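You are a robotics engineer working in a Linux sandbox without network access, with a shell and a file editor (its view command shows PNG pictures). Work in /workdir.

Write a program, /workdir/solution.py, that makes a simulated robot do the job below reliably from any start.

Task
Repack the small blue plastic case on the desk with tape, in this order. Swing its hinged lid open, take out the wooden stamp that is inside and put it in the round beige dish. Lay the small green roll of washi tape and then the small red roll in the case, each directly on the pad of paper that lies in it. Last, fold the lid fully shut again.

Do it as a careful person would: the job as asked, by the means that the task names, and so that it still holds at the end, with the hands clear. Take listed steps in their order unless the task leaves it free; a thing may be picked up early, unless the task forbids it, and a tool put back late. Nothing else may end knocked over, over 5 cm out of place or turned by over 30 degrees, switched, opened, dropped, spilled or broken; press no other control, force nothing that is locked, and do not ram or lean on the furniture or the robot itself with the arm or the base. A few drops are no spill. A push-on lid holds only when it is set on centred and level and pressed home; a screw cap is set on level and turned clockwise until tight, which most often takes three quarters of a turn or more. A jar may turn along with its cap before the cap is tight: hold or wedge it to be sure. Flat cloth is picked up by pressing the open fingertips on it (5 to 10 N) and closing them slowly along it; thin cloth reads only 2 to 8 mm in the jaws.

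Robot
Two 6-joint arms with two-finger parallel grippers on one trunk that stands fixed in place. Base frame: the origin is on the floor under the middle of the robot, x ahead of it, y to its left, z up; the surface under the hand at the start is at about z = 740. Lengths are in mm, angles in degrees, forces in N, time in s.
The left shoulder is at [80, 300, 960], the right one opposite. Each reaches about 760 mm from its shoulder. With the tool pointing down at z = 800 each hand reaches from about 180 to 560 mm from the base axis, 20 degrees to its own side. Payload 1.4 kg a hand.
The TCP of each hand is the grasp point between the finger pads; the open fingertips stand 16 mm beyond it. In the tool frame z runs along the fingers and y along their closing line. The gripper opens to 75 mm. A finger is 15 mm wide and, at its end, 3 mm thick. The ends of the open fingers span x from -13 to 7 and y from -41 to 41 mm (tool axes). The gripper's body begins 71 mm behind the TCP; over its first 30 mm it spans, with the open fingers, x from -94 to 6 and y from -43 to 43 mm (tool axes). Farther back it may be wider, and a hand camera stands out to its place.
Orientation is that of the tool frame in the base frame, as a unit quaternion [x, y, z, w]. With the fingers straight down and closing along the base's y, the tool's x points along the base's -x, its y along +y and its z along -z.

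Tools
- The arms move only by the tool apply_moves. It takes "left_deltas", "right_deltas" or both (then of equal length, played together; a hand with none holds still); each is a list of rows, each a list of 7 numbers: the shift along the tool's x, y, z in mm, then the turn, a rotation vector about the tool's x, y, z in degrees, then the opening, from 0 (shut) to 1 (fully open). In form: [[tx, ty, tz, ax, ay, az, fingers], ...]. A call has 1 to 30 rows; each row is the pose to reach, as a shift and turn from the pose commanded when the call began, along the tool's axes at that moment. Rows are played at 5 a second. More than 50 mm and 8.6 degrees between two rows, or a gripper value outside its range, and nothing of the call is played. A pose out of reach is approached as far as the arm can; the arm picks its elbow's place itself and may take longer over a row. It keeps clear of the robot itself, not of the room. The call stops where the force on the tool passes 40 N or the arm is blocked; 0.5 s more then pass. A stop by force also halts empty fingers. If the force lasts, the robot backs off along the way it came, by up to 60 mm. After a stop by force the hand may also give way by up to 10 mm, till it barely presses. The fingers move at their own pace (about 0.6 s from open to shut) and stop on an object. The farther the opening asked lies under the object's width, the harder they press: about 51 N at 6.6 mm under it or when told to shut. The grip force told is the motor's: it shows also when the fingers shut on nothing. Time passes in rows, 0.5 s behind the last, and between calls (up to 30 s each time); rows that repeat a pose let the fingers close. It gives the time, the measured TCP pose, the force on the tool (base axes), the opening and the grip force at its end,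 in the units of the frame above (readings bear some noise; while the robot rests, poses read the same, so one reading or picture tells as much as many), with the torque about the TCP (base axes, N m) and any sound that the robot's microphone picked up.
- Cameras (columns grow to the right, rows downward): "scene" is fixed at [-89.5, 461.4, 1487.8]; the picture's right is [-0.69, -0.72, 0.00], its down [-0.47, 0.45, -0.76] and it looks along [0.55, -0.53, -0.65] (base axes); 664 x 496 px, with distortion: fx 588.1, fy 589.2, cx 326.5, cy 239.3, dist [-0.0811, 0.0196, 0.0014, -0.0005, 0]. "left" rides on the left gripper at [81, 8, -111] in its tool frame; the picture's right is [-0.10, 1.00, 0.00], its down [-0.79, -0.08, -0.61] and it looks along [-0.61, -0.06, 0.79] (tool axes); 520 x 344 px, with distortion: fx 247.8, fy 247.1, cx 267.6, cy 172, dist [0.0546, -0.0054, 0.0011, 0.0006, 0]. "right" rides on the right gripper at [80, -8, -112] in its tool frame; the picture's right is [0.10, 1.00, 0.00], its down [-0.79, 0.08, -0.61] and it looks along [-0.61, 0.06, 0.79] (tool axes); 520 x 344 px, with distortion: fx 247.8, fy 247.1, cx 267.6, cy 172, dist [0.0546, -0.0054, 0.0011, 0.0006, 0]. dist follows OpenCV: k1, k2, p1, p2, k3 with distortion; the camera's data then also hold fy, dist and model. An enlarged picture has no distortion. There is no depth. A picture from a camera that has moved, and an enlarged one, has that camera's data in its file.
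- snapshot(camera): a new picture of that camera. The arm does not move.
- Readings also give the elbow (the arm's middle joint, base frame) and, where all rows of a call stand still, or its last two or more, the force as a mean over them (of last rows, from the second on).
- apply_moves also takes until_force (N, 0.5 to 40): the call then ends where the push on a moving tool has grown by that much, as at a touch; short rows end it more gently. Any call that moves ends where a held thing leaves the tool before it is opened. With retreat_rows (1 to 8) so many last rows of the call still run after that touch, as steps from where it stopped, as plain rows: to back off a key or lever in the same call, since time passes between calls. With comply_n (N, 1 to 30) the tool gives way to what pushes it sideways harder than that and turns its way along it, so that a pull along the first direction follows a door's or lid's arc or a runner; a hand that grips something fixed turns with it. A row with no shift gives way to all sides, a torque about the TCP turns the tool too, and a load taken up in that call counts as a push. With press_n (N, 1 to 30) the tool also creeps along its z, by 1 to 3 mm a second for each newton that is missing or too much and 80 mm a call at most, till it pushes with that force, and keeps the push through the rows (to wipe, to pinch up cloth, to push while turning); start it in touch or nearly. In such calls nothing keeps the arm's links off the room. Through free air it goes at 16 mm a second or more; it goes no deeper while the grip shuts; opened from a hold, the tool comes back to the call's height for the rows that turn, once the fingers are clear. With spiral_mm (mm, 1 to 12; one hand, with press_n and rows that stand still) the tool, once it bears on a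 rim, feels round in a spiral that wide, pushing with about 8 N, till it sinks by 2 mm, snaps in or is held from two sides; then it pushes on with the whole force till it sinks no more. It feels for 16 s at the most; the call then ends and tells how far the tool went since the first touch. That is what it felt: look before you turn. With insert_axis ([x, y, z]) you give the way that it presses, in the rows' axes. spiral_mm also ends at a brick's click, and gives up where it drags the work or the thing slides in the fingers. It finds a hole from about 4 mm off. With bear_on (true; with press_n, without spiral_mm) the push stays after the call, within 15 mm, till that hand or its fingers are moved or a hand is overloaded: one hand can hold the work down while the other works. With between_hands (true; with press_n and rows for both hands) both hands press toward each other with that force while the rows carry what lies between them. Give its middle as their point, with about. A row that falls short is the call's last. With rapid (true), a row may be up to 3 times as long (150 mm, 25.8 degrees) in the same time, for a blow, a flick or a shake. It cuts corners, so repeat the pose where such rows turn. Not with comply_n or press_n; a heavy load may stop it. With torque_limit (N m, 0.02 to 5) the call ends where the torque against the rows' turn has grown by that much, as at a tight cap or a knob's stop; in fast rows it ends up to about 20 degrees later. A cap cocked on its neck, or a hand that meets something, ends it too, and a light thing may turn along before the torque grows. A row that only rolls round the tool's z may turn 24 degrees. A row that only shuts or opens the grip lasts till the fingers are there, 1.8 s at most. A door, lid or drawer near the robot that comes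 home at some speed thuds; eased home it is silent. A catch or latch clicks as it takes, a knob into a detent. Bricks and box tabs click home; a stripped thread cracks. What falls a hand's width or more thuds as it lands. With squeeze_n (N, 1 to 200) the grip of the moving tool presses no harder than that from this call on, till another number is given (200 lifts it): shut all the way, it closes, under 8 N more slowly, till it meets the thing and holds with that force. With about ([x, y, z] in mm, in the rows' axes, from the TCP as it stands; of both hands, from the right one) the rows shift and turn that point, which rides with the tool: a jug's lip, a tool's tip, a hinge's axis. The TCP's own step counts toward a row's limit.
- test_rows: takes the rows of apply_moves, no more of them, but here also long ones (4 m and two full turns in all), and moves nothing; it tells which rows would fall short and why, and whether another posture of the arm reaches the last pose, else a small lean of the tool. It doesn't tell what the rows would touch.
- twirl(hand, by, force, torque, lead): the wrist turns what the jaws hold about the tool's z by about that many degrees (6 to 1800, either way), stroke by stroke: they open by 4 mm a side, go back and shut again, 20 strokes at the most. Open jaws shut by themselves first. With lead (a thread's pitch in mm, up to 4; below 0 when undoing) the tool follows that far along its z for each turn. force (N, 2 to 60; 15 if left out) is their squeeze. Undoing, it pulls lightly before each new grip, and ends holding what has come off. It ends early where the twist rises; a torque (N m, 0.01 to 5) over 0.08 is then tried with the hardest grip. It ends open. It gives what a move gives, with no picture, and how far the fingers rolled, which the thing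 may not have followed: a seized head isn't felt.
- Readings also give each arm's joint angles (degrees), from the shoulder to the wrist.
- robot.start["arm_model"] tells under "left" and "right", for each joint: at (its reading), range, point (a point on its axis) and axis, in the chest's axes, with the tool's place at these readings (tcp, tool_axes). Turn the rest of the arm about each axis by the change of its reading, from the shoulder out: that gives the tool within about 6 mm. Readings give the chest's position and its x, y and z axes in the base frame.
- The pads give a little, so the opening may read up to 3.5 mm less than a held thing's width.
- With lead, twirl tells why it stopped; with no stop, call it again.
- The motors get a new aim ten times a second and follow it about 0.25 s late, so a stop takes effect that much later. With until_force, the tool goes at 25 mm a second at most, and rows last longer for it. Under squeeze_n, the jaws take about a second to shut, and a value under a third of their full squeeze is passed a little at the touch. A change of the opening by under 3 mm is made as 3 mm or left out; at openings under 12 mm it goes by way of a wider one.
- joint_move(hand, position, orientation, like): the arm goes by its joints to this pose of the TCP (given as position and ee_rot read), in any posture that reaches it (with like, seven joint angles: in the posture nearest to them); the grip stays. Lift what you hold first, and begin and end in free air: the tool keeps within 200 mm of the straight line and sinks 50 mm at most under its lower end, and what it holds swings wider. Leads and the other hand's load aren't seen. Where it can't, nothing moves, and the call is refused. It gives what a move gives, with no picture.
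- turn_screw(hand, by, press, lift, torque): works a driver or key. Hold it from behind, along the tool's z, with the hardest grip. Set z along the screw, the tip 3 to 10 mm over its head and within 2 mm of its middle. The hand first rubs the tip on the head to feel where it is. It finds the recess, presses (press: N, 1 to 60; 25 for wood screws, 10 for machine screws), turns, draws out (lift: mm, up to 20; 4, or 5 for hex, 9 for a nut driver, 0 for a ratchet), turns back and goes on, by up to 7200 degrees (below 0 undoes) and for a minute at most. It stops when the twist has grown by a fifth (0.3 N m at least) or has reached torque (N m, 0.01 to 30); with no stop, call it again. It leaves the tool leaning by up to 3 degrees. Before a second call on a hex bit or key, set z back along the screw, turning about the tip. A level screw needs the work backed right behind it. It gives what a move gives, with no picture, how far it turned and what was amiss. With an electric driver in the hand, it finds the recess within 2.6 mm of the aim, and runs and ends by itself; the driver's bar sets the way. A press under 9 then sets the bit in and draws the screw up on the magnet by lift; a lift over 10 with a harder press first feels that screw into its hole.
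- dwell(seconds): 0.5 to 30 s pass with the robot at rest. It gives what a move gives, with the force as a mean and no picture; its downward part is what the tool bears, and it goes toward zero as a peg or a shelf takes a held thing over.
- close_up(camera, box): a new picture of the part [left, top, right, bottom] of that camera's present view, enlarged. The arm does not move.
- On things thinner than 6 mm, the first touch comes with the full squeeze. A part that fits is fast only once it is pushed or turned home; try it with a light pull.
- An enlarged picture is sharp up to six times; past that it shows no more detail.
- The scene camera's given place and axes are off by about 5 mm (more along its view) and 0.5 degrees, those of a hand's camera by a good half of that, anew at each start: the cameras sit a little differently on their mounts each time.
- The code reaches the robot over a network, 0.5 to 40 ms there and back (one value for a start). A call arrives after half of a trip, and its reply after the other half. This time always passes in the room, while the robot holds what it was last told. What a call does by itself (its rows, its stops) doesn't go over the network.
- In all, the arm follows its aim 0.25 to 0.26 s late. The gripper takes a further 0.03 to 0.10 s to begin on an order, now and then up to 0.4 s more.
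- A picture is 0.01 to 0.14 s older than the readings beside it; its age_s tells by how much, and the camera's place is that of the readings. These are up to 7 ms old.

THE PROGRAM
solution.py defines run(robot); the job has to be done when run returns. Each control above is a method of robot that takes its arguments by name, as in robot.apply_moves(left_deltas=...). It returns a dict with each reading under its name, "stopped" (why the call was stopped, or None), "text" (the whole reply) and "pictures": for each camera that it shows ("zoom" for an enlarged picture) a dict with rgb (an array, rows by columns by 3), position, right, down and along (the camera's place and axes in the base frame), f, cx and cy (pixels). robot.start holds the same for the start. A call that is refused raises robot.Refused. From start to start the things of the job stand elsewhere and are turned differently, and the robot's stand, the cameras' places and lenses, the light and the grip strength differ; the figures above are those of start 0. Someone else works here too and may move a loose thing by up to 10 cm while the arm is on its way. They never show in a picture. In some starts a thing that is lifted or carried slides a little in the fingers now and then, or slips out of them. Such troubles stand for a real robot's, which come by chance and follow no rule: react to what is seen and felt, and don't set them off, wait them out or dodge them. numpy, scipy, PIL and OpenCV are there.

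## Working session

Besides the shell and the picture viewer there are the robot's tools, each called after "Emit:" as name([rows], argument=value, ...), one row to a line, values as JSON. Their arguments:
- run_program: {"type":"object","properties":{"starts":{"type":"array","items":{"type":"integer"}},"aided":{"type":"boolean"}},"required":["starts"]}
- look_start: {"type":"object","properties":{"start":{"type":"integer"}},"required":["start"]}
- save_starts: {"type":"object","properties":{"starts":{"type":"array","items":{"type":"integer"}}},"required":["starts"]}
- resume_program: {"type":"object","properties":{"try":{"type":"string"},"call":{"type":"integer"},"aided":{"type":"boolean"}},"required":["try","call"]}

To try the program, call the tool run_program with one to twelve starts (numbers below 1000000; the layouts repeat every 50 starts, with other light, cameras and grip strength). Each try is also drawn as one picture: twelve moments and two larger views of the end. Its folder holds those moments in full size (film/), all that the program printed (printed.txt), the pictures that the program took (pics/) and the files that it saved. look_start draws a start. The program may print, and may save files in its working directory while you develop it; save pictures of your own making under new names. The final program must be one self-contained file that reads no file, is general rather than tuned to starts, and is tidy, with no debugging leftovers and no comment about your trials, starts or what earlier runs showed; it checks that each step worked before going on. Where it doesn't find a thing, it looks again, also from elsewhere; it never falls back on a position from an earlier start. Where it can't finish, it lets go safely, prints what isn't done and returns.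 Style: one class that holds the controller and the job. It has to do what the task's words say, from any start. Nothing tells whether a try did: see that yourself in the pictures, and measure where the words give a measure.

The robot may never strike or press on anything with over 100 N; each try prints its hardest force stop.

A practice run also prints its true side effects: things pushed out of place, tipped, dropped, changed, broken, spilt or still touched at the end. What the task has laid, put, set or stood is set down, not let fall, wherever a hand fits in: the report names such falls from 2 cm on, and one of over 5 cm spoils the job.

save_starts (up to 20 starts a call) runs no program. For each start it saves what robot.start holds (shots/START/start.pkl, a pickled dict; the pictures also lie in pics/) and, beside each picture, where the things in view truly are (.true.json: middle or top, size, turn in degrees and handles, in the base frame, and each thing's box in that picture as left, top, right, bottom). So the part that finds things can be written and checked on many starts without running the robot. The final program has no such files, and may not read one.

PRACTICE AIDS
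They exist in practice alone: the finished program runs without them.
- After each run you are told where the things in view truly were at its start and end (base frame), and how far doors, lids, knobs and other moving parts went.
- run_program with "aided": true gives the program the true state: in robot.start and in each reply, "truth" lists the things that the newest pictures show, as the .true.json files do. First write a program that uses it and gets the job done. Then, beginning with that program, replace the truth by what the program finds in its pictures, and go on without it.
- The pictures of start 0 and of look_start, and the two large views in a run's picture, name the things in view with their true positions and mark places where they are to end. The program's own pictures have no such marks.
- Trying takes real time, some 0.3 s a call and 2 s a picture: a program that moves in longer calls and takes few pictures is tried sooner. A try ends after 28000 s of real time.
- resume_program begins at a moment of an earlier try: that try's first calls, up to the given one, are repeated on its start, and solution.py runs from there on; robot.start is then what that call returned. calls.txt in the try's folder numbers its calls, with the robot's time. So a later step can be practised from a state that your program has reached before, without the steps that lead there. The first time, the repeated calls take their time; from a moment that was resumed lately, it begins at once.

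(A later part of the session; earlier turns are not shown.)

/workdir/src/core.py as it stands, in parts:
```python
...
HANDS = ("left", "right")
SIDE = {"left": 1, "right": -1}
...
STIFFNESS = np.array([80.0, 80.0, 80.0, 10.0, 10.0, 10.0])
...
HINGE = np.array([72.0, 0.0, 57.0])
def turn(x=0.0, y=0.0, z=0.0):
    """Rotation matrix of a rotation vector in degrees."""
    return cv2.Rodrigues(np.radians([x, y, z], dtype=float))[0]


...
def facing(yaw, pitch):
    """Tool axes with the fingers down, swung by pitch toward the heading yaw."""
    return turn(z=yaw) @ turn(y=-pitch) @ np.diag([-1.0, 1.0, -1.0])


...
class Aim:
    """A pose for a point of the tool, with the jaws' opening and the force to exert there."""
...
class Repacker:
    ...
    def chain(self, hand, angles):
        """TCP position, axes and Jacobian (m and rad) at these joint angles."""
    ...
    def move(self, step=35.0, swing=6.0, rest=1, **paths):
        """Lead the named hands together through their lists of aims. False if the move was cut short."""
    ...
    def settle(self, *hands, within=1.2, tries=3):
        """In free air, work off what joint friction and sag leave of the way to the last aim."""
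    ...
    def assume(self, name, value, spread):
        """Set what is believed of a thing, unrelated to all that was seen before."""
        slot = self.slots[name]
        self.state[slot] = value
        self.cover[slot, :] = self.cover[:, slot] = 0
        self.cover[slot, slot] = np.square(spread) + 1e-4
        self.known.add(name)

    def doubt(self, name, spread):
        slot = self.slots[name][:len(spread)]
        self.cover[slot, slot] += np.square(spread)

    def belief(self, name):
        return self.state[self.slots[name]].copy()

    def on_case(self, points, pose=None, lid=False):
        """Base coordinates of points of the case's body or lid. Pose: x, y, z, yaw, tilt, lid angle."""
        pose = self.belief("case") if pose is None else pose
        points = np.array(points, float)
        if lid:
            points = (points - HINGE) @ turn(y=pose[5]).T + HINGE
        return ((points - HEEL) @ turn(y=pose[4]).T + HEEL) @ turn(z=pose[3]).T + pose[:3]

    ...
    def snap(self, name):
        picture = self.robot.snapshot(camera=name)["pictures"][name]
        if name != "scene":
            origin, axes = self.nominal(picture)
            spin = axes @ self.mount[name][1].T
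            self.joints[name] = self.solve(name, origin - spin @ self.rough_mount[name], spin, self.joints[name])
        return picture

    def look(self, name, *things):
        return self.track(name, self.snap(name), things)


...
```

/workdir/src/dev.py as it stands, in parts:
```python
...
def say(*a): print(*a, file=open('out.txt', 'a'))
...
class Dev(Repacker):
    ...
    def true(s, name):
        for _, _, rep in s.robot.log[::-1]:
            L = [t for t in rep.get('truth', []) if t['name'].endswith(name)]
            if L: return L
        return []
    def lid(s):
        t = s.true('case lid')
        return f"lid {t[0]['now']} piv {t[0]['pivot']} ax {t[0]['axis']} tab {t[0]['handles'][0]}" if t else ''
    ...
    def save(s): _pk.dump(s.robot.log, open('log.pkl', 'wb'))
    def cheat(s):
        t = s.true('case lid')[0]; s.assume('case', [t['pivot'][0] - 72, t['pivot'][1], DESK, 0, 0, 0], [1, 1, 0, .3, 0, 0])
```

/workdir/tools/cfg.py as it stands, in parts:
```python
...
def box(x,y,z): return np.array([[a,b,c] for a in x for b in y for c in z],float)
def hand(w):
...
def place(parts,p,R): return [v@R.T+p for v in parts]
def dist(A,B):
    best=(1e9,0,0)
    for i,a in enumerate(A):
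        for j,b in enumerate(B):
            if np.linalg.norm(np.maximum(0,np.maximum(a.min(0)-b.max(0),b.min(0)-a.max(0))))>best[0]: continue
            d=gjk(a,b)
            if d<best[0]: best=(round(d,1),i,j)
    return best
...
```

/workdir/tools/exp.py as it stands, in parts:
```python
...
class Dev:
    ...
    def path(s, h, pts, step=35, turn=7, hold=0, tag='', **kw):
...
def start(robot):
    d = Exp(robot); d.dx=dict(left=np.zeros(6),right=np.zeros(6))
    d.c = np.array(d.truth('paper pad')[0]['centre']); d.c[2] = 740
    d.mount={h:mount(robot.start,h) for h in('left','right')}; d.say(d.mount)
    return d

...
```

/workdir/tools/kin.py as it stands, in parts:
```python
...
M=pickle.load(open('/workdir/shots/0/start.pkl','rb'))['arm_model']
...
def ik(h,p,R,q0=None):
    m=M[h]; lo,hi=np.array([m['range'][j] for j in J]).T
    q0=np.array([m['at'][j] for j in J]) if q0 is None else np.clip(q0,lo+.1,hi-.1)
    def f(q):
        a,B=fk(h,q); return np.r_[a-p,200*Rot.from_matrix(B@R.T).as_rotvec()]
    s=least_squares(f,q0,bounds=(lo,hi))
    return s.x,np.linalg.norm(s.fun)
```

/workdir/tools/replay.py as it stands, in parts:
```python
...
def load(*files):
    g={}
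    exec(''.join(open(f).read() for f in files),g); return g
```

```bash
cd /workdir && cat src/dev.py src/s1.py && cat tools/replay.py && ls runs | tail -5 && ls runs/029_start1
```

```text
import pickle as _pk, os as _os
np.set_printoptions(precision=1, suppress=True, linewidth=220)
class Spy:
    def __init__(s, robot): s.r = robot; s.start = robot.start; s.Refused = getattr(robot, 'Refused', Exception); s.log = [('start', {}, robot.start)]; s.n = 0; s.truth = robot.start.get('truth', [])
    def __getattr__(s, name):
        f = getattr(s.r, name)
        def g(**kw):
            s.n += 1; rep = f(**kw); s.log.append((name, kw, rep))
            if rep.get('truth'): s.truth = rep['truth']
            return rep
        return g
def say(*a): print(*a, file=open('out.txt', 'a'))
def overlay(self, name, picture, things, sc=2):
    im = cv2.resize(picture['rgb'][:, :, ::-1], None, fx=sc, fy=sc, interpolation=cv2.INTER_CUBIC); cam = self.camera(name, picture, self.state)
    for t in things:
        for so in self.solids(t, self.state):
            for a in self.silhouette(cam, so, [])[1]: cv2.circle(im, tuple(((a + .5) * sc).astype(int)), 1, (0, 0, 255), -1)
    for p in getattr(self, 'pairs', []):
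        for a in p[3]: cv2.circle(im, tuple(((a + .5) * sc).astype(int)), 1, (0, 255, 255), -1)
    return im
class Dev(Repacker):
    def __init__(s, robot): super().__init__(Spy(robot))
    def true(s, name):
        for _, _, rep in s.robot.log[::-1]:
            L = [t for t in rep.get('truth', []) if t['name'].endswith(name)]
            if L: return L
        return []
    def lid(s):
        t = s.true('case lid')
        return f"lid {t[0]['now']} piv {t[0]['pivot']} ax {t[0]['axis']} tab {t[0]['handles'][0]}" if t else ''
    def play(s, rows):
        ok = super().play(rows); r = s.now
        extra = [l for l in r['text'].split('\n') if not l.split(':')[0].startswith(('left', 'right', 'chest', 't')) or l.startswith('the ')]
        for h in rows[0]:
            g = '' if s.goal[h] is None else s.where(h, np.zeros(3))[0] - s.chain(h, s.goal[h])[0]
            defl = np.linalg.norm(s.chain(h, s.sent[h])[0] - s.chain(h, s.joints[h])[0])
            say(f"  #{s.robot.n} {r['t']} {h[0]} tip", s.where(h)[0], 'err', g, f'defl {defl:.0f} F', r[h + '_force'], 'w', r[h + '_width'], r[h + '_grip_force'], *([] if ok else ['STOP', r['stopped']]), *extra)
        return ok
    def track(s, name, picture, things):
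        s.pairs = []; out = super().track(name, picture, things)
        cv2.imwrite(f'v{s.robot.n:03d}_{name}.jpg', overlay(s, name, picture, things))
        say(f'  #{s.robot.n} look', name, out, *[f'{t} {s.belief(t)}' for t in things], 'dq', s.belief(name)[:6], s.lid())
        return out
    def save(s): _pk.dump(s.robot.log, open('log.pkl', 'wb'))
    def cheat(s):
        t = s.true('case lid')[0]; s.assume('case', [t['pivot'][0] - 72, t['pivot'][1], DESK, 0, 0, 0], [1, 1, 0, .3, 0, 0])

def clamp_axes(h, lean=45, yaw=0): return turn(z=yaw) @ turn(x=-SIDE[h] * lean) @ facing(0, 5)
def survey(d):
    d.cheat(); C = d.on_case
    for h in HANDS:
        s = SIDE[h]
        d.move(**{h: Aim(C([-105, 55 * s, 120]), facing(-15 * s, 25), 75)}, rest=2); d.look(h, 'case')
        d.move(**{h: Aim(C([-70, 105 * s, 100]), clamp_axes(h), 72)}, rest=2); d.look(h, 'case')
def pair(d, x, z, gap, f, y0, down=0):
    return {h: Aim([x, y0 + SIDE[h] * (80 + gap), DESK + z], clamp_axes(h), 72, [0, 36 * SIDE[h], 16], [0, -SIDE[h] * f, -down]) for h in HANDS}
def pairs(d, L):
    P = [pair(d, *a) for a in L]; return {h: [p[h] for p in P] for h in HANDS}
def run(robot):
    d = Dev(robot)
    try: job(d)
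    finally: d.save()
def job(d):
    survey(d); c = d.belief('case'); cx, cy = c[:2]
    d.move(**pair(d, cx - 44, 24, 10, 0, cy), step=15); d.settle(*HANDS, within=2)
    d.move(**pair(d, cx - 44, 24, 0, 0, cy), step=4); d.move(**pair(d, cx - 44, 24, 0, 8, cy), step=10)
    d.snap('right'); say(d.lid())
    x1 = max(cx - 75, 345)
    for a in [(cx - 50, 70, 0, 8, cy, -.7), (cx - 60, 105, 0, 8, cy, -.7), (x1 - 10, 135, 0, 8, cy, -1.3)]:
        d.move(**pair(d, *a), step=8); d.snap('right'); say(d.lid())
    for a in [(x1 - 10, 118, 0, 8, cy, 0), (x1 + 5, 115, 0, 8, cy, 1)]:
        d.move(**pair(d, *a), step=5); d.snap('right'); say(d.lid())
    d.move(**pairs(d, [(x1 + 5, 118, 0, 0, cy), (x1 + 5, 130, 45, 0, cy)]), step=10)
    d.assume('case', [x1 + 5 - 24 - 70, cy, DESK, 0, 90, 0], [8, 6, .5, 4, 2, 0])
    for h in HANDS: d.look(h, 'case')
    if d.true('case lid')[0]['pivot'][2] > 750: return
    d.snap('scene'); C = d.on_case; yaw = d.belief('case')[3]
    h = 'right' if cy < 40 else 'left'; o = 'left' if h == 'right' else 'right'; s = SIDE[h]
    d.move(**{o: Aim(C([-130, -230 * s, 30]), facing(0, 10), 75)})
    Rp = turn(z=yaw) @ turn(y=-10) @ facing(-90 * s, 0); w = 18
    def pry(z, w, F=(0, 0, 0), zc=29): return Aim(C([-70 - z, 0, zc]), Rp, w, [0, -s * (w / 2 + 3), 16], turn(z=yaw) @ F)
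    d.move(**{h: [Aim(C([-125, 110 * s, 30]), facing(-90 * s, 30)), pry(45, 60, zc=5)]}, rest=2); d.look(h, 'case')
    d.move(**{h: pry(14, w)}, step=15, rest=2); d.settle(h); d.look(h, 'case')
    d.move(**{h: pry(10, w)}, step=15); d.settle(h)
    d.move(**{h: pry(0, w)}, step=4); d.move(**{h: pry(0, w, [0, 0, -6])}, step=10); d.snap(h)
    J = d.chain(h, d.joints[h])[2]; F = np.array([.08, 0, -1]); per = np.linalg.norm((J @ (J.T @ np.r_[F, 0, 0, 0] / STIFFNESS))[:3]) * 1000; P = min(33, 88 / per); say('per N', per, 'P', P)
    d.move(**{h: pry(0, w, F * P)}, step=12, rest=2); d.snap(h); say(d.lid())
    for w2 in (21, 24, 27, 30, 34, 38, 44):
        d.move(**{h: pry(0, w2, F * P)}, rest=1); d.snap(h); say(w2, d.lid())
        if d.true('case lid')[0]['now'] > 2: break
    d.move(**{h: pry(0, w2)}, step=15); d.move(**{h: pry(40, w2)}, step=15); d.snap(h); say(d.lid())
    d.robot.dwell(seconds=5); d.snap(h); say(d.lid())
import pickle,sys,os
class Replay:
    class Refused(Exception): pass
    def __init__(s,run):
        s.log=pickle.load(open(f'/workdir/runs/{run}/log.pkl','rb')); s.start=s.log[0][2]; s.i=0
    def __getattr__(s,name):
        def f(**kw):
            s.i+=1
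            if s.i>=len(s.log): raise StopIteration
            assert s.log[s.i][0]==name,(s.i,name,s.log[s.i][0])
            return s.log[s.i][2]
        return f
def load(*files):
    g={}
    exec(''.join(open(f).read() for f in files),g); return g
025_start0
026_start0
027_start1
028_start1
029_start1
calls.txt
film
film.png
log.pkl
out.txt
pics
printed.txt
solution.py
v002_left.jpg
v004_left.jpg
v006_right.jpg
v008_right.jpg
v024_left.jpg
v025_right.jpg
v029_right.jpg
v034_right.jpg
```

```bash
cd /workdir && cat runs/029_start1/out.txt | cut -c1-260; cat runs/029_start1/printed.txt | head -30; cat shots/0/pics/000_scene.true.json | head -c 3000
```

```text
  #1 2.4 l tip [352.6  71.8 859.9] err [-2.4 -3.2 -0.1] defl 6 F [-0.3, -0.6, 1.8] w 75.0 0.0
  #2 look left {'case': 141} case [460.1  20.  740.    0.   -0.    0. ] dq [ 0.7 -1.6  0.5  2.4  0.3 -0.9] lid -0.0 piv [532.0, 20.0, 797.0] ax [0.0, 1.0, 0.0] tab [384.0, 20.0, 798.0]
  #3 5.2 l tip [388.3 125.5 838.1] err [-1.8  0.4 -1.8] defl 2 F [-5.0, -1.1, 1.4] w 72.0 0.0
  #4 look left {'case': 113} case [460.3  19.9 740.   -0.    0.    0. ] dq [-0.3 -2.2  1.   1.4 -0.1 -2.1] lid -0.0 piv [532.0, 20.0, 797.0] ax [0.0, 1.0, 0.0] tab [384.0, 20.0, 798.0]
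  #5 7.8 r tip [354.3 -35.7 858.8] err [-0.9 -0.6 -1.2] defl 4 F [-2.1, -3.1, 0.2] w 75.0 0.0
  #6 look right {'case': 149} case [460.3  19.9 740.   -0.    0.    0. ] dq [-0.7 -0.9  0.2  1.3 -0.2 -0.2] lid -0.0 piv [532.0, 20.0, 797.0] ax [0.0, 1.0, 0.0] tab [384.0, 20.0, 798.0]
  #7 10.7 r tip [391.  -85.2 842. ] err [ 0.7 -0.2  2. ] defl 4 F [-2.5, -0.5, 1.1] w 72.0 0.1
  #8 look right {'case': 121} case [460.2  19.9 740.   -0.1  -0.    0. ] dq [ 0.2 -0.1 -0.6  1.8  1.3  0.7] lid -0.0 piv [532.0, 20.0, 797.0] ax [0.0, 1.0, 0.0] tab [384.0, 20.0, 798.0]
  #9 12.5 l tip [416.   84.  788.1] err [-0.2 -0.5 -1.4] defl 2 F [-3.9, 1.0, 1.3] w 72.0 0.1
  #9 12.5 r tip [415.1 -44.3 790.6] err [-1.1  0.3  1.1] defl 4 F [-3.4, -1.5, 0.8] w 72.0 0.1
  #10 13.8 l tip [415.6  74.7 788. ] err [-0.5  0.2 -1.4] defl 3 F [-4.5, 1.0, 1.8] w 72.0 0.1
  #10 13.8 r tip [414.8 -35.6 791. ] err [-1.3 -1.   1.5] defl 5 F [-3.1, -1.7, 2.0] w 72.0 0.1
  #11 15.6 l tip [416.3  75.8 786.8] err [ 0.1  1.2 -2.6] defl 34 F [-2.1, 8.9, 2.2] w 72.5 2.9
  #11 15.6 r tip [415.6 -36.2 789.5] err [-0.6 -1.5  0.1] defl 35 F [-2.7, -9.2, 1.1] w 72.5 2.5
lid -0.0 piv [533.0, 20.0, 797.0] ax [0.0, 1.0, 0.0] tab [385.0, 20.0, 798.0]
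  #13 17.7 l tip [406.4  76.7 830.5] err [-3.7  2.1 -4.7] defl 42 F [-0.9, 8.6, -3.4] w 72.5 3.0
  #13 17.7 r tip [412.  -36.1 833.8] err [ 1.7 -1.5 -1.6] defl 42 F [0.8, -8.1, -3.2] w 72.5 3.4
lid -0.0 piv [533.0, 21.0, 792.0] ax [-0.01, 1.0, 0.0] tab [397.0, 20.0, 850.0]
  #15 19.5 l tip [399.1  76.1 865.2] err [-1.   1.5 -5.1] defl 41 F [1.1, 8.5, -2.7] w 72.5 3.5
  #15 19.5 r tip [400.6 -36.9 867.7] err [ 0.5 -2.2 -2.7] defl 41 F [2.6, -9.3, -1.7] w 72.5 3.3
lid -0.0 piv [510.0, 15.0, 779.0] ax [0.04, 1.0, 0.0] tab [407.0, 19.0, 884.0]
  #17 21.4 l tip [375.1  77.  897.4] err [-0.   2.5 -2.9] defl 39 F [5.2, 8.3, -2.5] w 72.8 3.3
  #17 21.4 r tip [378.4 -36.9 900.6] err [ 3.2 -2.3  0.1] defl 39 F [4.7, -8.0, -1.8] w 72.8 3.0
lid 0.0 piv [405.0, 13.0, 746.0] ax [0.05, 1.0, -0.04] tab [416.0, 18.0, 894.0]
  #19 23.2 l tip [374.6  76.2 886.9] err [-0.6  1.7  3.5] defl 27 F [-0.8, 8.5, 3.4] w 72.5 2.1
  #19 23.2 r tip [375.1 -37.4 885.4] err [-0.1 -2.7  2. ] defl 30 F [-0.8, -9.2, 3.6] w 72.5 2.2
lid -0.0 piv [411.0, 17.0, 738.0] ax [0.05, 1.0, 0.0] tab [412.0, 17.0, 886.0]
  #21 24.9 l tip [384.1  76.  878.1] err [-5.9  1.4 -2.2] defl 27 F [-4.1, 7.8, 1.2] w 72.5 1.7
  #21 24.9 r tip [383.8 -36.9 877.1] err [-6.1 -2.  -3.1] defl 29 F [-3.4, -8.7, 0.9] w 72.5 3.1
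lid -0.0 piv [418.0, 17.0, 738.0] ax [0.04, 1.0, 0.0] tab [419.0, 17.0, 886.0]
  #23 27.9 l tip [390.  119.3 891.7] err [-0.1 -0.2 -3.7] defl 9 F [0.5, 0.0, -2.0] w 72.0 0.1
  #23 27.9 r tip [388.2 -80.1 892.5] err [-1.8 -0.4 -2.9] defl 6 F [0.2, 0.9, -1.3] w 72.0 0.1
  #24 look left {'case': 122} case [291.9  20.6 740.1  -3.   90.4  -0. ] dq [-0.3 -2.1  1.3  0.8 -0.2 -2.2] lid -0.0 piv [419.0, 17.0, 738.0] ax [0.05, 1.0, 0.0] tab [420.0, 17.0, 886.0]
  #25 look right {'case': 117} case [290.6  20.9 740.3  -2.6  90.8  -0. ] dq [ 0.1 -0.  -0.3  1.3  1.2  0.5] lid -0.0 piv [419.0, 17.0, 738.0] ax [0.05, 1.0, 0.0] tab [420.0, 17.0, 886.0]
  #27 30.4 l tip [402.  244.8 938.9] err [-1.6 -1.2 -0.9] defl 6 F [-0.1, -0.1, -2.2] w 75.0 0.1
  #28 35.8 r tip [398.5  16.9 933.7] err [-2.2  0.8  2.7] defl 5 F [-4.8, -6.0, -1.6] w 60.0 0.0
  #29 look right {'case': 139} case [290.8  21.  740.3  -2.6  90.8  -0. ] dq [ 0.   0.1 -0.2  0.8  1.   0.4] lid -0.0 piv [419.0, 17.0, 738.0] ax [0.05, 1.0, 0.0] tab [420.0, 17.0, 886.0]
  #30 37.5 r tip [401.   15.8 892.9] err [-2.4  0.  -3. ] defl 6 F [3.4, 4.6, 0.4] w 17.5 0.0
  #31 38.4 r tip [402.6  13.8 894.6] err [-0.8 -1.9 -1.3] defl 3 F [-4.0, -3.7, -1.3] w 17.5 0.1
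  #32 39.3 r tip [404.2  17.5 899.2] err [0.6 1.6 3.2] defl 3 F [1.8, 0.6, 0.8] w 17.5 0.1
  #33 40.2 r tip [404.5  16.8 897.1] err [1.  0.8 1.2] defl 7 F [-0.1, 1.1, 2.4] w 17.5 0.1
  #34 look right {'case': 133} case [290.8  21.3 740.3  -2.7  90.8  -0. ] dq [ 0.1  0.1 -0.   0.5  0.8  0.5] lid -0.0 piv [419.0, 17.0, 738.0] ax [0.05, 1.0, 0.0] tab [420.0, 17.0, 886.0]
  #35 41.3 r tip [403.3  16.6 891.6] err [-0.3  0.4 -0.4] defl 5 F [1.0, 0.3, 1.9] w 17.5 0.2
  #36 42.6 r tip [404.   16.7 883.3] err [0.6 0.5 1.3] defl 5 F [0.5, 1.9, 1.1] w 17.5 0.1
  #37 44.1 r tip [403.9  17.5 884.2] err [0.4 1.2 2.3] defl 27 F [2.0, 3.4, 8.8] w 17.5 0.0
per N 3.4441297525122754 P 25.550721466230925
  #39 47.1 r tip [404.1  17.  887.3] err [0.6 0.8 5.4] defl 92 F [-5.6, -2.5, 26.0] w 17.2 0.1
lid -0.0 piv [419.0, 17.0, 738.0] ax [0.05, 1.0, 0.0] tab [420.0, 17.0, 886.0]
  #41 48.0 r tip [406.   17.  887.8] err [0.9 0.9 5.5] defl 91 F [-5.6, -3.2, 26.3] w 20.8 0.0
21 lid 0.0 piv [419.0, 17.0, 738.0] ax [0.05, 1.0, 0.0] tab [420.0, 17.0, 886.0]
  #43 48.9 r tip [406.7  17.4 887.6] err [0.3 1.3 5.1] defl 90 F [-5.2, -1.9, 26.5] w 22.2 0.0
24 lid 0.6 piv [419.0, 17.0, 738.0] ax [0.05, 1.0, 0.0] tab [422.0, 17.0, 886.0]
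  #45 49.9 r tip [408.4  16.9 888.5] err [0.4 1.1 5.7] defl 91 F [-5.2, -1.7, 25.1] w 27.0 0.1
27 lid 2.6 piv [419.0, 17.0, 738.0] ax [0.05, 1.0, 0.0] tab [427.0, 17.0, 886.0]
  #47 52.8 r tip [407.9  15.4 883.5] err [ 0.1 -0.5  0.8] defl 3 F [1.4, 3.2, 2.7] w 27.2 0.1
  #48 54.1 r tip [409.8  14.9 926.3] err [ 1.3 -1.1  3.6] defl 6 F [-6.2, -5.9, -2.1] w 27.2 0.0
lid 2.6 piv [419.0, 17.0, 738.0] ax [0.05, 1.0, 0.0] tab [427.0, 17.0, 886.0]
lid 2.6 piv [419.0, 17.0, 738.0] ax [0.05, 1.0, 0.0] tab [427.0, 17.0, 886.0]
{"time_s": 0.0, "things": [{"name": "autumn leaves project case lid", "centre": [409.0, 20.0, 798.0], "handles": [[334.0, 20.0, 798.0]], "moves": "turns", "axis": [0.0, 1.0, 0.0], "pivot": [482.0, 20.0, 797.0], "now": -0.0, "shut_open": [0.0, 170.0], "box": [280, 247, 370, 341]}, {"name": "rubber stamp", "centre": [410.0, 20.0, 771.0], "size": [50.0, 36.0, 30.0], "yaw": -180.0, "tilt": 0, "foot_top_z": [756.0, 786.0], "box": [289, 284, 323, 320]}, {"name": "sorting dish", "centre": [378.0, 229.0, 758.0], "size": [96.0, 94.0, 36.0], "yaw": -152.0, "tilt": 0, "foot_top_z": [740.0, 776.0], "box": [181, 360, 240, 422]}, {"name": "washi tape", "centre": [357.0, -144.0, 747.0], "size": [48.0, 48.0, 15.0], "yaw": 161.0, "tilt": 0, "foot_top_z": [740.0, 755.0], "box": [381, 267, 409, 292]}, {"name": "paper pad", "centre": [410.0, 20.0, 750.0], "size": [130.0, 110.0, 12.0], "yaw": -90.0, "tilt": 0, "foot_top_z": [744.0, 756.0], "box": [282, 273, 357, 353]}, {"name": "washi tape", "centre": [522.0, -246.0, 747.0], "size": [48.0, 48.0, 15.0], "yaw": 97.0, "tilt": 0, "foot_top_z": [740.0, 755.0], "box": [354, 202, 378, 223]}, {"name": "sequin packet", "centre": [486.0, 435.0, 875.0], "size": [118.0, 168.0, 29.0], "yaw": 179.0, "tilt": 0, "foot_top_z": [861.0, 890.0], "box":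 [-20, 322, 105, 452]}, {"name": "sequin packet", "centre": [482.0, 437.0, 846.0], "size": [118.0, 168.0, 29.0], "yaw": 180.0, "tilt": 0, "foot_top_z": [832.0, 861.0], "box": [-20, 338, 110, 472]}, {"name": "class card", "centre": [350.0, -380.0, 741.0], "size": [105.0, 148.0, 2.0], "yaw": -180.0, "tilt": 0, "foot_top_z": [740.0, 742.0], "box": [431, 197, 517, 255]}, {"name": "sequin packet", "centre": [486.0, 436.0, 817.0], "size": [118.0, 168.0, 29.0], "yaw": 178.0, "tilt": 0, "foot_top_z": [803.0, 832.0], "box": [-20, 349, 113, 481]}, {"name": "basket", "centre": [485.0, 440.0, 802.0], "size": [230.0, 170.0, 125.0], "yaw": -90.0, "tilt": 0, "foot_top_z": [740.0, 865.0], "box": [-20, 314, 143, 502]}, {"name": "sequin packet", "centre": [481.0, 443.0, 788.0], "size": [118.0, 168.0, 29.0], "yaw": -179.0, "tilt": 0, "foot_top_z": [774.0, 803.0], "box": [-20, 378, 115, 495]}, {"name": "sequin packet", "centre": [482.0, 439.0, 759.0], "size": [118.0, 168.0, 29.0], "yaw": -178.0, "tilt": 0, "foot_top_z": [745.0, 774.0], "box": [-19, 392, 120, 501]}, {"name": "stapler arm", "centre": [585.0, 289.0, 781.0], "handles": [[592.0, 329.0, 796.0]], "moves": "turns", "axis": [-0.98, 0.17, 0.0], "pivot": [575.0, 232.0, 764.0], "now": -0.0, "shut_open": [0.0, 9.0], "box": [63, 317, 147, 352]}, {"name": "stapler", "centre": [585.0, 290.0, 756.0], "size": [150.0, 38.0, 32.0], "yaw": -100.0, "tilt": 0, "foot_top_z": [740.0, 772.0], "box": [72, 321, 153, 364]}, {"name": "gel pen", "centre": [616.0, -336.0, 1006.0], "size": [13.0, 13.0, 122.0], "yaw": -177.0, "tilt": 0, "foot_top_z": [945.0, 1067.0], "box": [363, 33, 372, 93]}]}
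```

View /workdir/runs/029_start1/film.png

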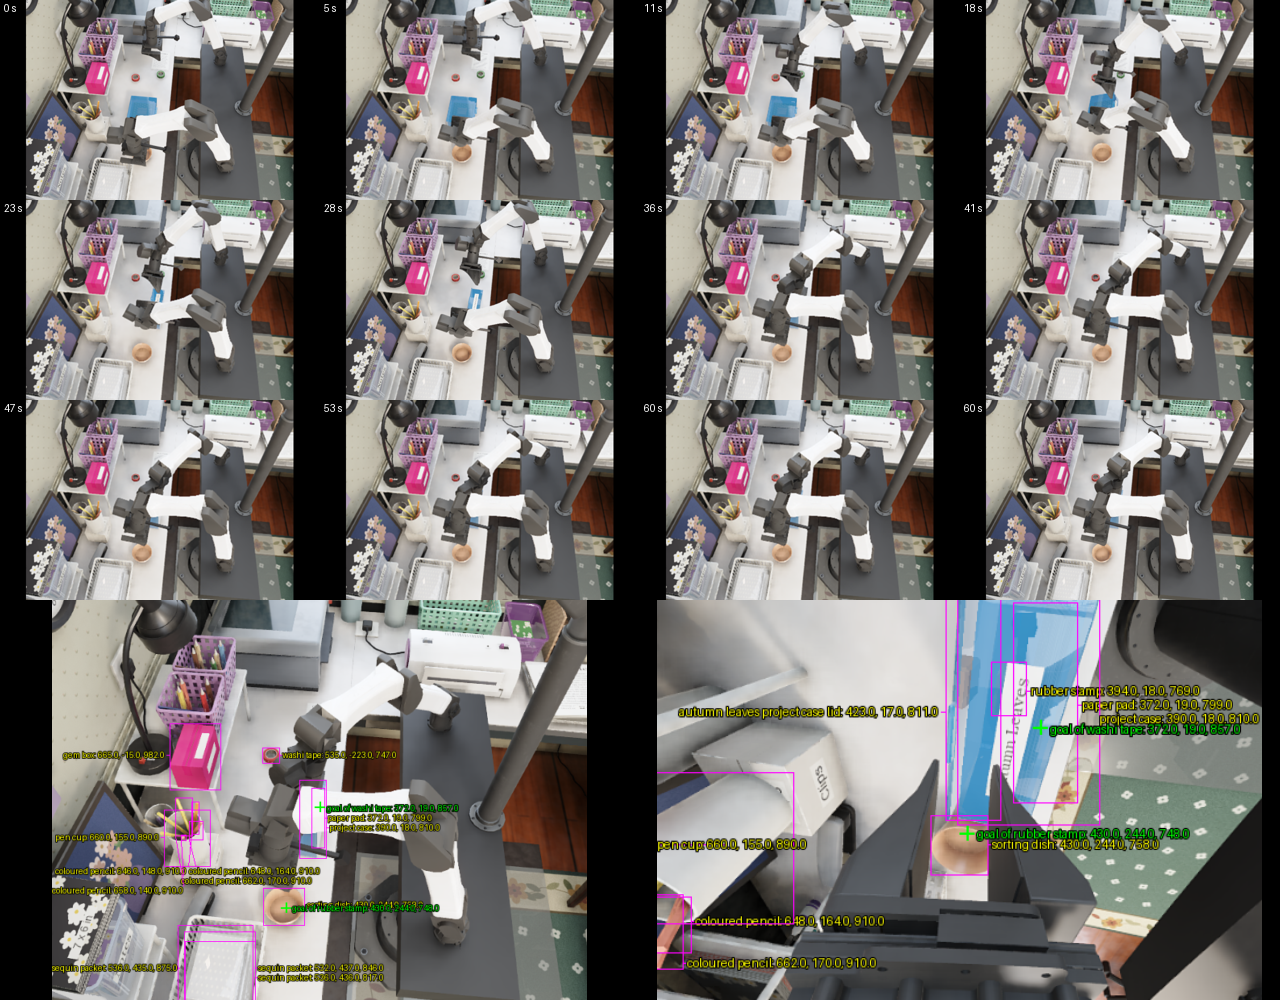

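View /workdir/start0/pics/000_scene.png

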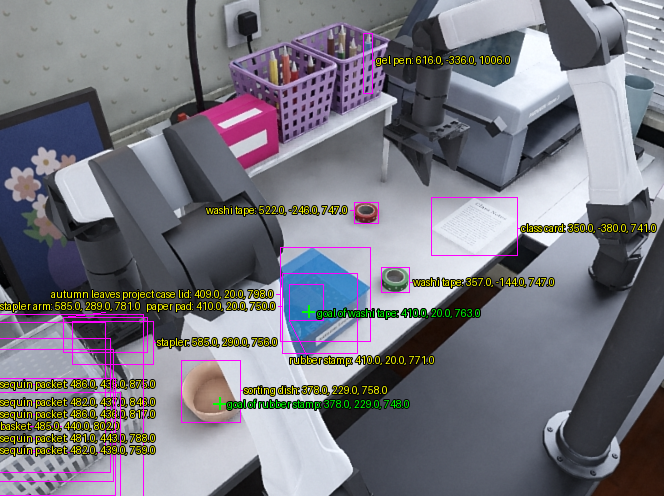

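```bash
cd /workdir && cat tools/kin.py | head -80; echo ------; cat tools/cfg.py | head -80; ls tools; python3 -c "
import pickle
s=pickle.load(open('shots/0/start.pkl','rb')); print(s['arm_model']['right'])"
```

```text
import numpy as np, pickle
from scipy.spatial.transform import Rotation as Rot
from scipy.optimize import least_squares
np.set_printoptions(precision=1,suppress=True,linewidth=200)
M=pickle.load(open('/workdir/shots/0/start.pkl','rb'))['arm_model']
J=[0,1,3,4,5,6]
DOWN = np.diag([-1.0, 1.0, -1.0])
def rot(a,d): return Rot.from_euler(a,d,degrees=True).as_matrix()
def pose(yaw=0,pitch=0,roll=0): return rot('z',yaw)@rot('y',-pitch)@DOWN@rot('z',roll)
def fk(h,q,m=None,pts=False):
    m=m or M[h]; R=np.eye(3); t=np.zeros(3); P=[]
    for j,a in zip(J,q):
        ax=np.array(m['axis'][j]); ax=ax/np.linalg.norm(ax); p=np.array(m['point'][j])
        P.append(R@p+t+[0,0,960])
        r=Rot.from_rotvec(ax*np.radians(a-m['at'][j])).as_matrix()
        t=R@(p-r@p)+t; R=R@r
    T=Rot.from_matrix(np.array(m['tool_axes']).T).as_matrix()
    if pts: return np.array(P)
    return R@np.array(m['tcp'])+t+[0,0,960],R@T
def ik(h,p,R,q0=None):
    m=M[h]; lo,hi=np.array([m['range'][j] for j in J]).T
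    q0=np.array([m['at'][j] for j in J]) if q0 is None else np.clip(q0,lo+.1,hi-.1)
    def f(q):
        a,B=fk(h,q); return np.r_[a-p,200*Rot.from_matrix(B@R.T).as_rotvec()]
    s=least_squares(f,q0,bounds=(lo,hi))
    return s.x,np.linalg.norm(s.fun)
------
import numpy as np, sys
sys.path.insert(0,'/workdir/tools')
from kin import *
from scipy.optimize import linprog, minimize
from scipy.spatial import ConvexHull, cKDTree
KP=np.array([80,80,80,10,10,10.])
def jac(h,q):
    m=M[h]; R=np.eye(3); t=np.zeros(3); P=[];A=[]
    for j,a in zip(J,q):
        ax=np.array(m['axis'][j]); ax=ax/np.linalg.norm(ax); p=np.array(m['point'][j])
        P.append(R@p+t); A.append(R@ax)
        r=Rot.from_rotvec(ax*np.radians(a-m['at'][j])).as_matrix(); t=R@(p-r@p)+t; R=R@r
    p=R@np.array(m['tcp'])+t; A=np.array(A)
    return np.r_[np.cross(A,p-np.array(P)).T/1000,A.T]
def box(x,y,z): return np.array([[a,b,c] for a in x for b in y for c in z],float)
def hand(w):
    parts=[]
    for s in(1,-1):
        a=np.array([[-5.3,0,16],[5.9,0,16],[-5.3,3,16],[5.9,3,16],[6.3,5.2,0],[6.3,0,0],[-22.3,0,-4],[-22.3,5.5,-4]])
        b=np.array([[6.3,5.2,0],[6.3,0,0],[-22.3,0,-4],[-22.3,5.5,-4],[3,0,-60],[0,32,-55],[0,32,-64],[-70,0,-60],[-86,32,-55],[-86,32,-64],[-86,0,-64]])
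        for v in(a,b):
            v=v.copy(); v[:,1]=s*(v[:,1]+w/2); parts.append(v)
    y=max(w/2+32,58-w/2)
    parts.append(box((-80,-8),(-y,y),(-72,-62)))
    parts.append(box((-94,6),(-43,43),(-85,-71)))
    t=np.linspace(0,2*np.pi,10,endpoint=False)
    parts.append(np.vstack([np.c_[-44+36*np.cos(t),36*np.sin(t),np.full(10,z)] for z in(-85,-225)]))
    al=np.array([-.61,0,.79]); dn=np.array([-.79,0,-.61])
    parts.append(np.array([np.array([81,0,-111])+al*a+dn*b+[0,c,0] for a in(3,-26) for b in(-22,22) for c in(-26,26)]))
    parts.append(box((-10,70),(-18,18),(-145,-120)))
    return parts
def gjk(A,B):
    D=(A[:,None]-B[None]).reshape(-1,3); from scipy.optimize import nnls
    x,_=nnls(np.r_[D.T,1e4*np.ones((1,len(D)))],np.r_[0,0,0,1e4]); return np.linalg.norm(D.T@x)
def place(parts,p,R): return [v@R.T+p for v in parts]
def dist(A,B):
    best=(1e9,0,0)
    for i,a in enumerate(A):
        for j,b in enumerate(B):
            if np.linalg.norm(np.maximum(0,np.maximum(a.min(0)-b.max(0),b.min(0)-a.max(0))))>best[0]: continue
            d=gjk(a,b)
            if d<best[0]: best=(round(d,1),i,j)
    return best
def defl(h,c,p,R,F,Mo):
    q,e=ik(h,p+c,R); Jm=jac(h,q); q2=q+np.degrees(Jm.T@np.r_[F,Mo]/KP); a,_=fk(h,q2)
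    lo,hi=np.array([M[h]['range'][j] for j in J]).T
    return e,np.linalg.norm(a-p-c),min((q2-lo).min(),(hi-q2).min()),a
def evalc(Ro,Rh,A,w,n,L=10,ratio=1.4,corner=-5.3,side=1,cases=((435,-30),(435,70),(510,-30),(510,70)),verbose=True):
    tab=np.array([-74,0,57.5]); po=np.array([-70.5,0,53])-Ro@[-5.3,0,16]; ph=A-Rh@[corner,side*w/2,16]
    O=place(hand(39),po,Ro); H=place(hand(w),ph,Rh)
    cl=min(dist(O,H),dist([o+[0,0,15] for o in O],H))
    case=[np.vstack([box((-70,70),(-68.5,68.5),(0,56)),box((-58.5,58.5),(-80,80),(0,56)),box((-66.6,66.6),(-76.6,76.6),(0,56))]),box((-69.5,69.5),(-79.5,79.5),(56,64))]
    k=0 if side>0 else 2
    cB=dist(H[2-k:4-k]+H[4:],case)[0]; cA=dist(H[k:k+2],case[1:])[0]
    low=min(v[:,2].min() for v in H[4:])
    D=L-1; P=ratio*D; Fh=P*np.array(n,float)+[0,0,-D]; Fo=-P*np.array(n,float)+[0,0,L]
    Mt=-np.cross(A-tab,Fh)/1000+np.array([A[1]*2.5,0,0])/1000*-1; Mt[1]=0
    pad=np.hypot(Fo[0]/2+Mt[2]/.04,Fo[2]/2-Mt[0]/.04)
    out=[]
    for cx,cy in cases:
        c=np.array([cx,cy,740.])
        a=defl('left',c,po,Ro,Fo,Mt+np.cross(tab-po,Fo)/1000); b=defl('right',c,ph,Rh,Fh,np.cross(A-ph,Fh)/1000)
        out.append(f'[{a[0]:.0f} {a[1]:.0f} {a[2]:.0f} x{a[3][0]:.0f}|{b[0]:.0f} {b[1]:.0f} {b[2]:.0f}]')
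    g=np.degrees(np.arccos(-side*Rh[:,1]@n))
    return f'clear {cl} B {cB} A {cA} low {low:.0f} graze {g:.0f} pad {pad:.0f} '+' '.join(out)
if __name__=='__main__':
    print('015',evalc(rot('x',-5)@pose(0,35),rot('y',-10)@pose(62,46),np.array([-70,-58,38.]),75,[1,0,0]))
    for po in(10,20,35,50):
        for yaw,pit,ln,yh in((62,46,10,-58),(60,54,0,-52),(66,54,0,-55),(72,54,0,-60),(66,54,10,-55),(72,50,15,-60),(55,54,0,-45)):
            print(po,yaw,pit,ln,yh,evalc(pose(0,po),rot('y',-ln)@pose(yaw,pit),np.array([-70,yh,44.]),75,[1,0,0]))
    for po in(20,35):
        for yaw,pit,ln,w in((25,46,0,75),(25,40,15,75),(10,30,30,75),(0,20,40,60)):
            print('side',po,yaw,pit,ln,evalc(pose(0,po),rot('x',ln)@pose(yaw,pit),np.array([-56,-80,44.]),w,[0,1,0],side=-1))
base.py
bundle1.py
cfg.py
exp.py
exp2.py
fing.py
fingfit.py
fit1.py
geo.py
kin.py
mont.py
replay.py
sheet.py
show.sh
stiff.py
summ.py
{'at': [-0.26, 26.73, 0.0, 93.35, 59.71, 90.29, -0.31], 'range': [[-148.0, 173.0], [-88.0, 118.0], [0.0, 0.0], [2.0, 175.0], [-88.0, 88.0], [2.0, 178.0], [-118.0, 118.0]], 'point': [[60.0, -300.0, -40.9], [80.0, -300.1, 0.0], [80.0, -300.1, 0.0], [198.7, -300.6, 235.8], [440.8, -301.7, 164.9], [480.6, -301.9, 91.1], [441.2, -301.9, 55.6]], 'axis': [[0.0, 0.0, 1.0], [0.0045, 1.0, 0.0], [0.0, 0.0, 0.0], [0.0045, 1.0, 0.0], [0.0045, 1.0, 0.0], [-1.0, 0.0045, -0.0038], [0.0038, -0.0051, -1.0]], 'slides': [False, False, False, False, False, False, False], 'tcp': [397.7, -302.6, -75.5], 'tool_axes': [[-1.0, -0.001, -0.0038], [-0.001, 1.0, -0.0051], [0.0038, -0.0051, -1.0]]}
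```

```bash
cd /workdir && cat > tools/plan.py <<'EOF'
import sys; sys.path.insert(0,'/workdir/tools')
from cfg import *
from replay import load
g=load('/workdir/src/core.py'); turn=g['turn']; facing=g['facing']; SIDE=g['SIDE']; HINGE=g['HINGE']
def handfull(w): return hand(w)+[box((-140,-60),(-32,32),(-198,-134))]
def room(c):
    c=np.array([c[0],c[1],740.])
    return dict(shelf=box((157,380),(-392,24),(188,205))+c, items=box((169,380),(-392,24),(205,310))+c, leg=box((158,176),(5,23),(0,190))+c,
      clips=box((150,260),(82,181),(0,100))+c, cup=box((165,240),(95,175),(100,240))+c, basket=box((-10,160),(305,535),(0,150))+c,
      beam=box((-100,170),(-500,500),(700,905)), desk=box((-138,400),(-600,600),(-30,0))+c)
def lidat(c,th):
    L=box((-69.5,69.5),(-79.5,79.5),(56,59)); return (L-HINGE)@turn(y=th).T+HINGE+[c[0],c[1],740]
def check(h,tcp,R,w,c,extra={},skip=()):
    q,e=ik(h,tcp,R); lo,hi=np.array([M[h]['range'][j] for j in J]).T; m=np.minimum(q-lo,hi-q)
    H=place(handfull(w),tcp,R); O=dict(room(c),**extra)
    D={k:dist(H,[v]) for k,v in O.items() if k not in skip}; k=min(D,key=lambda k:D[k][0])
    return f'e{e:.0f} m{m.min():.0f}(J{m.argmin()+1}) {k}:{D[k][0]:.0f}/{D[k][1]}'
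CASES=((410,20),(460,-30),(460,70),(510,-30),(510,20),(510,70))
EOF
cat > /tmp/a.py <<'EOF'
import sys; sys.path.insert(0,'/workdir/tools')
from plan import *
for th,phi,q in ((3,40,0),(3,40,20),(3,35,20),(3,45,20),(50,50,20),(100,60,20),(100,70,25),(100,80,30),(110,70,25),(110,80,30)):
    out=[]
    for c in CASES:
        h='right' if c[1]<40 else 'left'; s=SIDE[h]
        R=turn(y=phi-90)@facing(-90*s,q)
        tab=turn(y=th)@(np.array([-74,0,57.5])-HINGE)+HINGE+[c[0],c[1],740]
        out.append(check(h,tab-R@[0,0,8],R,30,c))
    print(th,phi,q,' | '.join(out))
EOF
python3 /tmp/a.py
```

```text
3 40 0 e0 m43(J5) beam:0/6 | e0 m47(J5) beam:28/6 | e0 m45(J3) beam:28/6 | e0 m51(J5) desk:46/0 | e0 m48(J5) desk:46/0 | e0 m52(J3) desk:46/2
3 40 20 e0 m42(J3) beam:0/6 | e0 m36(J3) beam:28/6 | e0 m28(J3) beam:28/6 | e0 m44(J3) desk:45/0 | e0 m55(J3) desk:45/0 | e0 m37(J3) desk:45/2
3 35 20 e0 m40(J3) beam:0/6 | e0 m34(J3) beam:8/6 | e0 m26(J3) beam:8/6 | e0 m42(J3) desk:45/0 | e0 m52(J3) desk:45/0 | e0 m34(J3) desk:45/2
3 45 20 e0 m44(J3) beam:13/6 | e0 m39(J3) desk:46/0 | e0 m31(J3) desk:46/2 | e0 m47(J3) desk:46/0 | e0 m58(J3) desk:46/0 | e0 m40(J3) desk:46/2
50 50 20 e0 m62(J3) beam:128/4 | e0 m59(J3) desk:150/0 | e0 m53(J3) desk:150/2 | e0 m57(J6) desk:150/0 | e0 m61(J6) desk:150/0 | e0 m53(J6) desk:150/2
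100 60 20 e0 m51(J4) shelf:39/2 | e0 m50(J4) shelf:39/2 | e0 m52(J6) shelf:39/0 | e0 m39(J4) shelf:39/2 | e5 m12(J3) shelf:39/2 | e0 m44(J4) shelf:39/0
100 70 25 e0 m40(J4) shelf:39/2 | e0 m34(J4) shelf:39/2 | e0 m37(J4) shelf:39/0 | e9 m12(J3) shelf:39/2 | e22 m12(J3) shelf:39/2 | e0 m12(J3) shelf:39/0
100 80 30 e0 m27(J4) items:34/3 | e1 m9(J4) items:34/3 | e0 m18(J4) items:35/1 | e28 m12(J3) items:34/3 | e39 m12(J3) items:34/3 | e21 m12(J3) items:35/1
110 70 25 e0 m36(J4) shelf:14/2 | e0 m28(J4) shelf:14/2 | e0 m33(J4) shelf:14/0 | e20 m12(J3) shelf:14/2 | e33 m12(J3) shelf:14/2 | e12 m12(J3) shelf:14/0
110 80 30 e0 m18(J4) items:10/3 | e13 m12(J3) items:10/3 | e5 m9(J4) items:10/1 | e40 m12(J3) items:10/3 | e50 m12(J3) items:10/3 | e33 m12(J3) items:10/1
```

```bash
cd /workdir && cat > src/s2.py <<'EOF'

def clamp_axes(h, yaw=0, pitch=0): return turn(z=yaw) @ turn(y=-pitch) @ turn(x=-SIDE[h] * 45) @ facing(0, 5)
def survey(d):
    d.cheat(); C = d.on_case
    for h in HANDS:
        s = SIDE[h]
        d.move(**{h: Aim(C([-105, 55 * s, 120]), facing(-15 * s, 25), 75)}, rest=2); d.look(h, 'case')
        d.move(**{h: Aim(C([-70, 105 * s, 100]), clamp_axes(h), 72)}, rest=2); d.look(h, 'case')
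def clamp(*stages):
    out = {h: [] for h in HANDS}
    for mid, yaw, pitch, gap, f, up in stages:
        for h in HANDS:
            s = SIDE[h]; Z = turn(z=yaw)
            out[h].append(Aim(np.array(mid) + Z @ [0, s * (80 + gap), 0], clamp_axes(h, yaw, pitch), 72, [0, 36 * s, 16], Z @ [0, -s * f, up]))
    return out
def run(robot):
    d = Dev(robot)
    try: job(d)
    finally: d.save()
def rep(d, h='right', tag=''):
    d.snap(h); say(tag, d.lid(), [(t['name'][:6], t['centre'], t.get('tilt'), t.get('yaw')) for n in ('project case', 'stamp', 'pad') for t in d.true(n)])
def job(d):
    survey(d); home = d.belief('case'); cx, cy = home[:2]; yaw = home[3]; C = d.on_case
    H = lambda x, z: d.on_case([x, 0, z], home)
    d.move(**clamp((H(-44, 24), yaw, 0, 10, 0, 0)), step=15); d.settle(*HANDS, within=2)
    d.move(**clamp((H(-44, 24), yaw, 0, 0, 0, 0)), step=4); d.move(**clamp((H(-44, 24), yaw, 0, 0, 8, 0)), step=10)
    x1 = max(-75, 345 - cx)
    d.move(**clamp(*[(H(x, z), yaw, 0, 0, 8, u) for x, z, u in ((-50, 70, .7), (-60, 105, .7), (x1 - 10, 135, 1.3))]), step=8)
    d.move(**clamp((H(x1 - 10, 118), yaw, 0, 0, 8, 0), (H(x1 + 5, 115), yaw, 0, 0, 8, -1)), step=5)
    d.move(**clamp((H(x1 + 5, 118), yaw, 0, 0, 0, 0), (H(x1 + 5, 130), yaw, 0, 45, 0, 0)), step=10)
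    d.assume('case', [*H(x1 + 5 - 94, 0), yaw, 90, 0], [8, 6, .5, 4, 2, 0])
    for h in HANDS: d.look(h, 'case')
    rep(d, tag='stood')
    if d.true('case lid')[0]['pivot'][2] > 750: return
    yaw = d.belief('case')[3]
    h = 'right' if cy < 40 else 'left'; o = 'left' if h == 'right' else 'right'; s = SIDE[h]
    d.move(**{o: Aim(C([-130, -230 * s, 30]), facing(0, 10), 75)})
    Rp = turn(z=yaw) @ turn(y=-10) @ facing(-90 * s, 0); w = 18
    def pry(z, w, F=(0, 0, 0), zc=29): return Aim(C([-70 - z, 0, zc]), Rp, w, [0, -s * (w / 2 + 3), 16], turn(z=yaw) @ F)
    d.move(**{h: [Aim(C([-125, 110 * s, 30]), facing(-90 * s, 30)), pry(45, 60, zc=5)]}, rest=2); d.look(h, 'case')
    d.move(**{h: pry(14, w)}, step=15, rest=2); d.settle(h); d.look(h, 'case')
    d.move(**{h: pry(10, w)}, step=15); d.settle(h)
    d.move(**{h: pry(0, w)}, step=4); d.move(**{h: pry(0, w, [0, 0, -6])}, step=10)
    J = d.chain(h, d.joints[h])[2]; F = np.array([.08, 0, -1]); per = np.linalg.norm((J @ (J.T @ np.r_[F, 0, 0, 0] / STIFFNESS))[:3]) * 1000; P = min(33, 88 / per); say('per N', per, 'P', P)
    d.move(**{h: pry(0, w, F * P)}, step=12, rest=2)
    for w2 in (21, 24, 27, 30, 34, 38, 44):
        d.move(**{h: pry(0, w2, F * P)}, rest=1); d.snap(h); say(w2, d.lid())
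        if d.true('case lid')[0]['now'] > 2: break
    d.move(**{h: pry(0, w2)}, step=15); d.move(**{h: pry(40, w2)}, step=15)
    if d.true('case lid')[0]['now'] < 2: return
    d.doubt('case', [3, 3, 0, 2, 1, 2]); d.look(h, 'case')
    d.move(**{h: Aim(C([-125, 130 * s, 30]), facing(-90 * s, 30))})
    yaw = d.belief('case')[3]
    d.move(**clamp((C([-60, 0, 38]), yaw, 0, 45, 0, 0)), rest=2)
    for g in HANDS: d.look(g, 'case')
    yaw = d.belief('case')[3]; mid = C([-25, 0, 38])
    d.move(**clamp((mid, yaw, 0, 10, 0, 0)), step=15); d.settle(*HANDS, within=2)
    d.move(**clamp((mid, yaw, 0, 0, 0, 0)), step=4); d.move(**clamp((mid, yaw, 0, 0, 8, 0)), step=10); rep(d, tag='clamped')
    yaw = home[3]
    for a in [(mid + [0, 0, 15], yaw, 15, 0, 8, 1.3), (H(-45, 108), yaw, 30, 0, 8, 1.3), (H(-35, 80), yaw, 25, 0, 8, .7), (H(-25, 50), yaw, 10, 0, 8, .5), (H(-25, 38), yaw, 0, 0, 8, -1)]:
        d.move(**clamp(a), step=6); rep(d, tag='down')
    d.move(**clamp((H(-25, 38), yaw, 0, 0, 0, 0), (H(-25, 45), yaw, 0, 15, 0, 0), (H(-70, 100), yaw, 0, 30, 0, 0)), step=10)
    d.assume('case', [*home[:5], 2.6], [8, 6, .3, 3, 0, 1])
    for g in HANDS: d.look(g, 'case')
    rep(d, tag='flat')
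    d.move(**{o: Aim(C([-90, -250 * s, 150]), facing(0, 10), 75)})
    yaw = d.belief('case')[3]
    def cage(phi, q=10): return turn(z=yaw) @ turn(y=phi - 90) @ facing(-90 * s, q)
    low = [0, -s * 15, 16]
    d.move(**{h: [Aim(C([-100, 40 * s, 110]), cage(55), 60), Aim(C([-88, 0, 62]), cage(45), 60)]}, rest=2); d.look(h, 'case')
    d.move(**{h: Aim(C([-82, 0, 44]), cage(45), 50, [0, -s * 25, 16])}, step=15); d.settle(h)
    d.move(**{h: [Aim(C([-69, 0, 44]), cage(45), 50, [0, -s * 25, 16]), Aim(C([-69, 0, 64]), cage(45), 50, [0, -s * 25, 16])]}, step=4); rep(d, h, 'under')
    def arc(th, w=30):
        p = d.belief('case'); p[5] = th
        return Aim(d.on_case([-76, 0, 57.5], p, True), cage(np.interp(th, [20, 100], [45, 62])), w, [0, 0, 0])
    for ths in ((20, 30, 40), (50, 60, 70), (80, 90, 95, 100)):
        d.move(**{h: [arc(t) for t in ths]}, step=12); rep(d, h, 'swing')
    for th in (105, 110, 115):
        d.move(**{h: arc(th - 5)}, step=6); d.move(**{h: arc(th - 5, 50)}, rest=6); rep(d, h, 'wide'); d.move(**{h: arc(th - 5)}, rest=2)
    d.snap('scene')
EOF
cat src/core.py src/dev.py src/s2.py > solution.py
```

```text
(no output)
```

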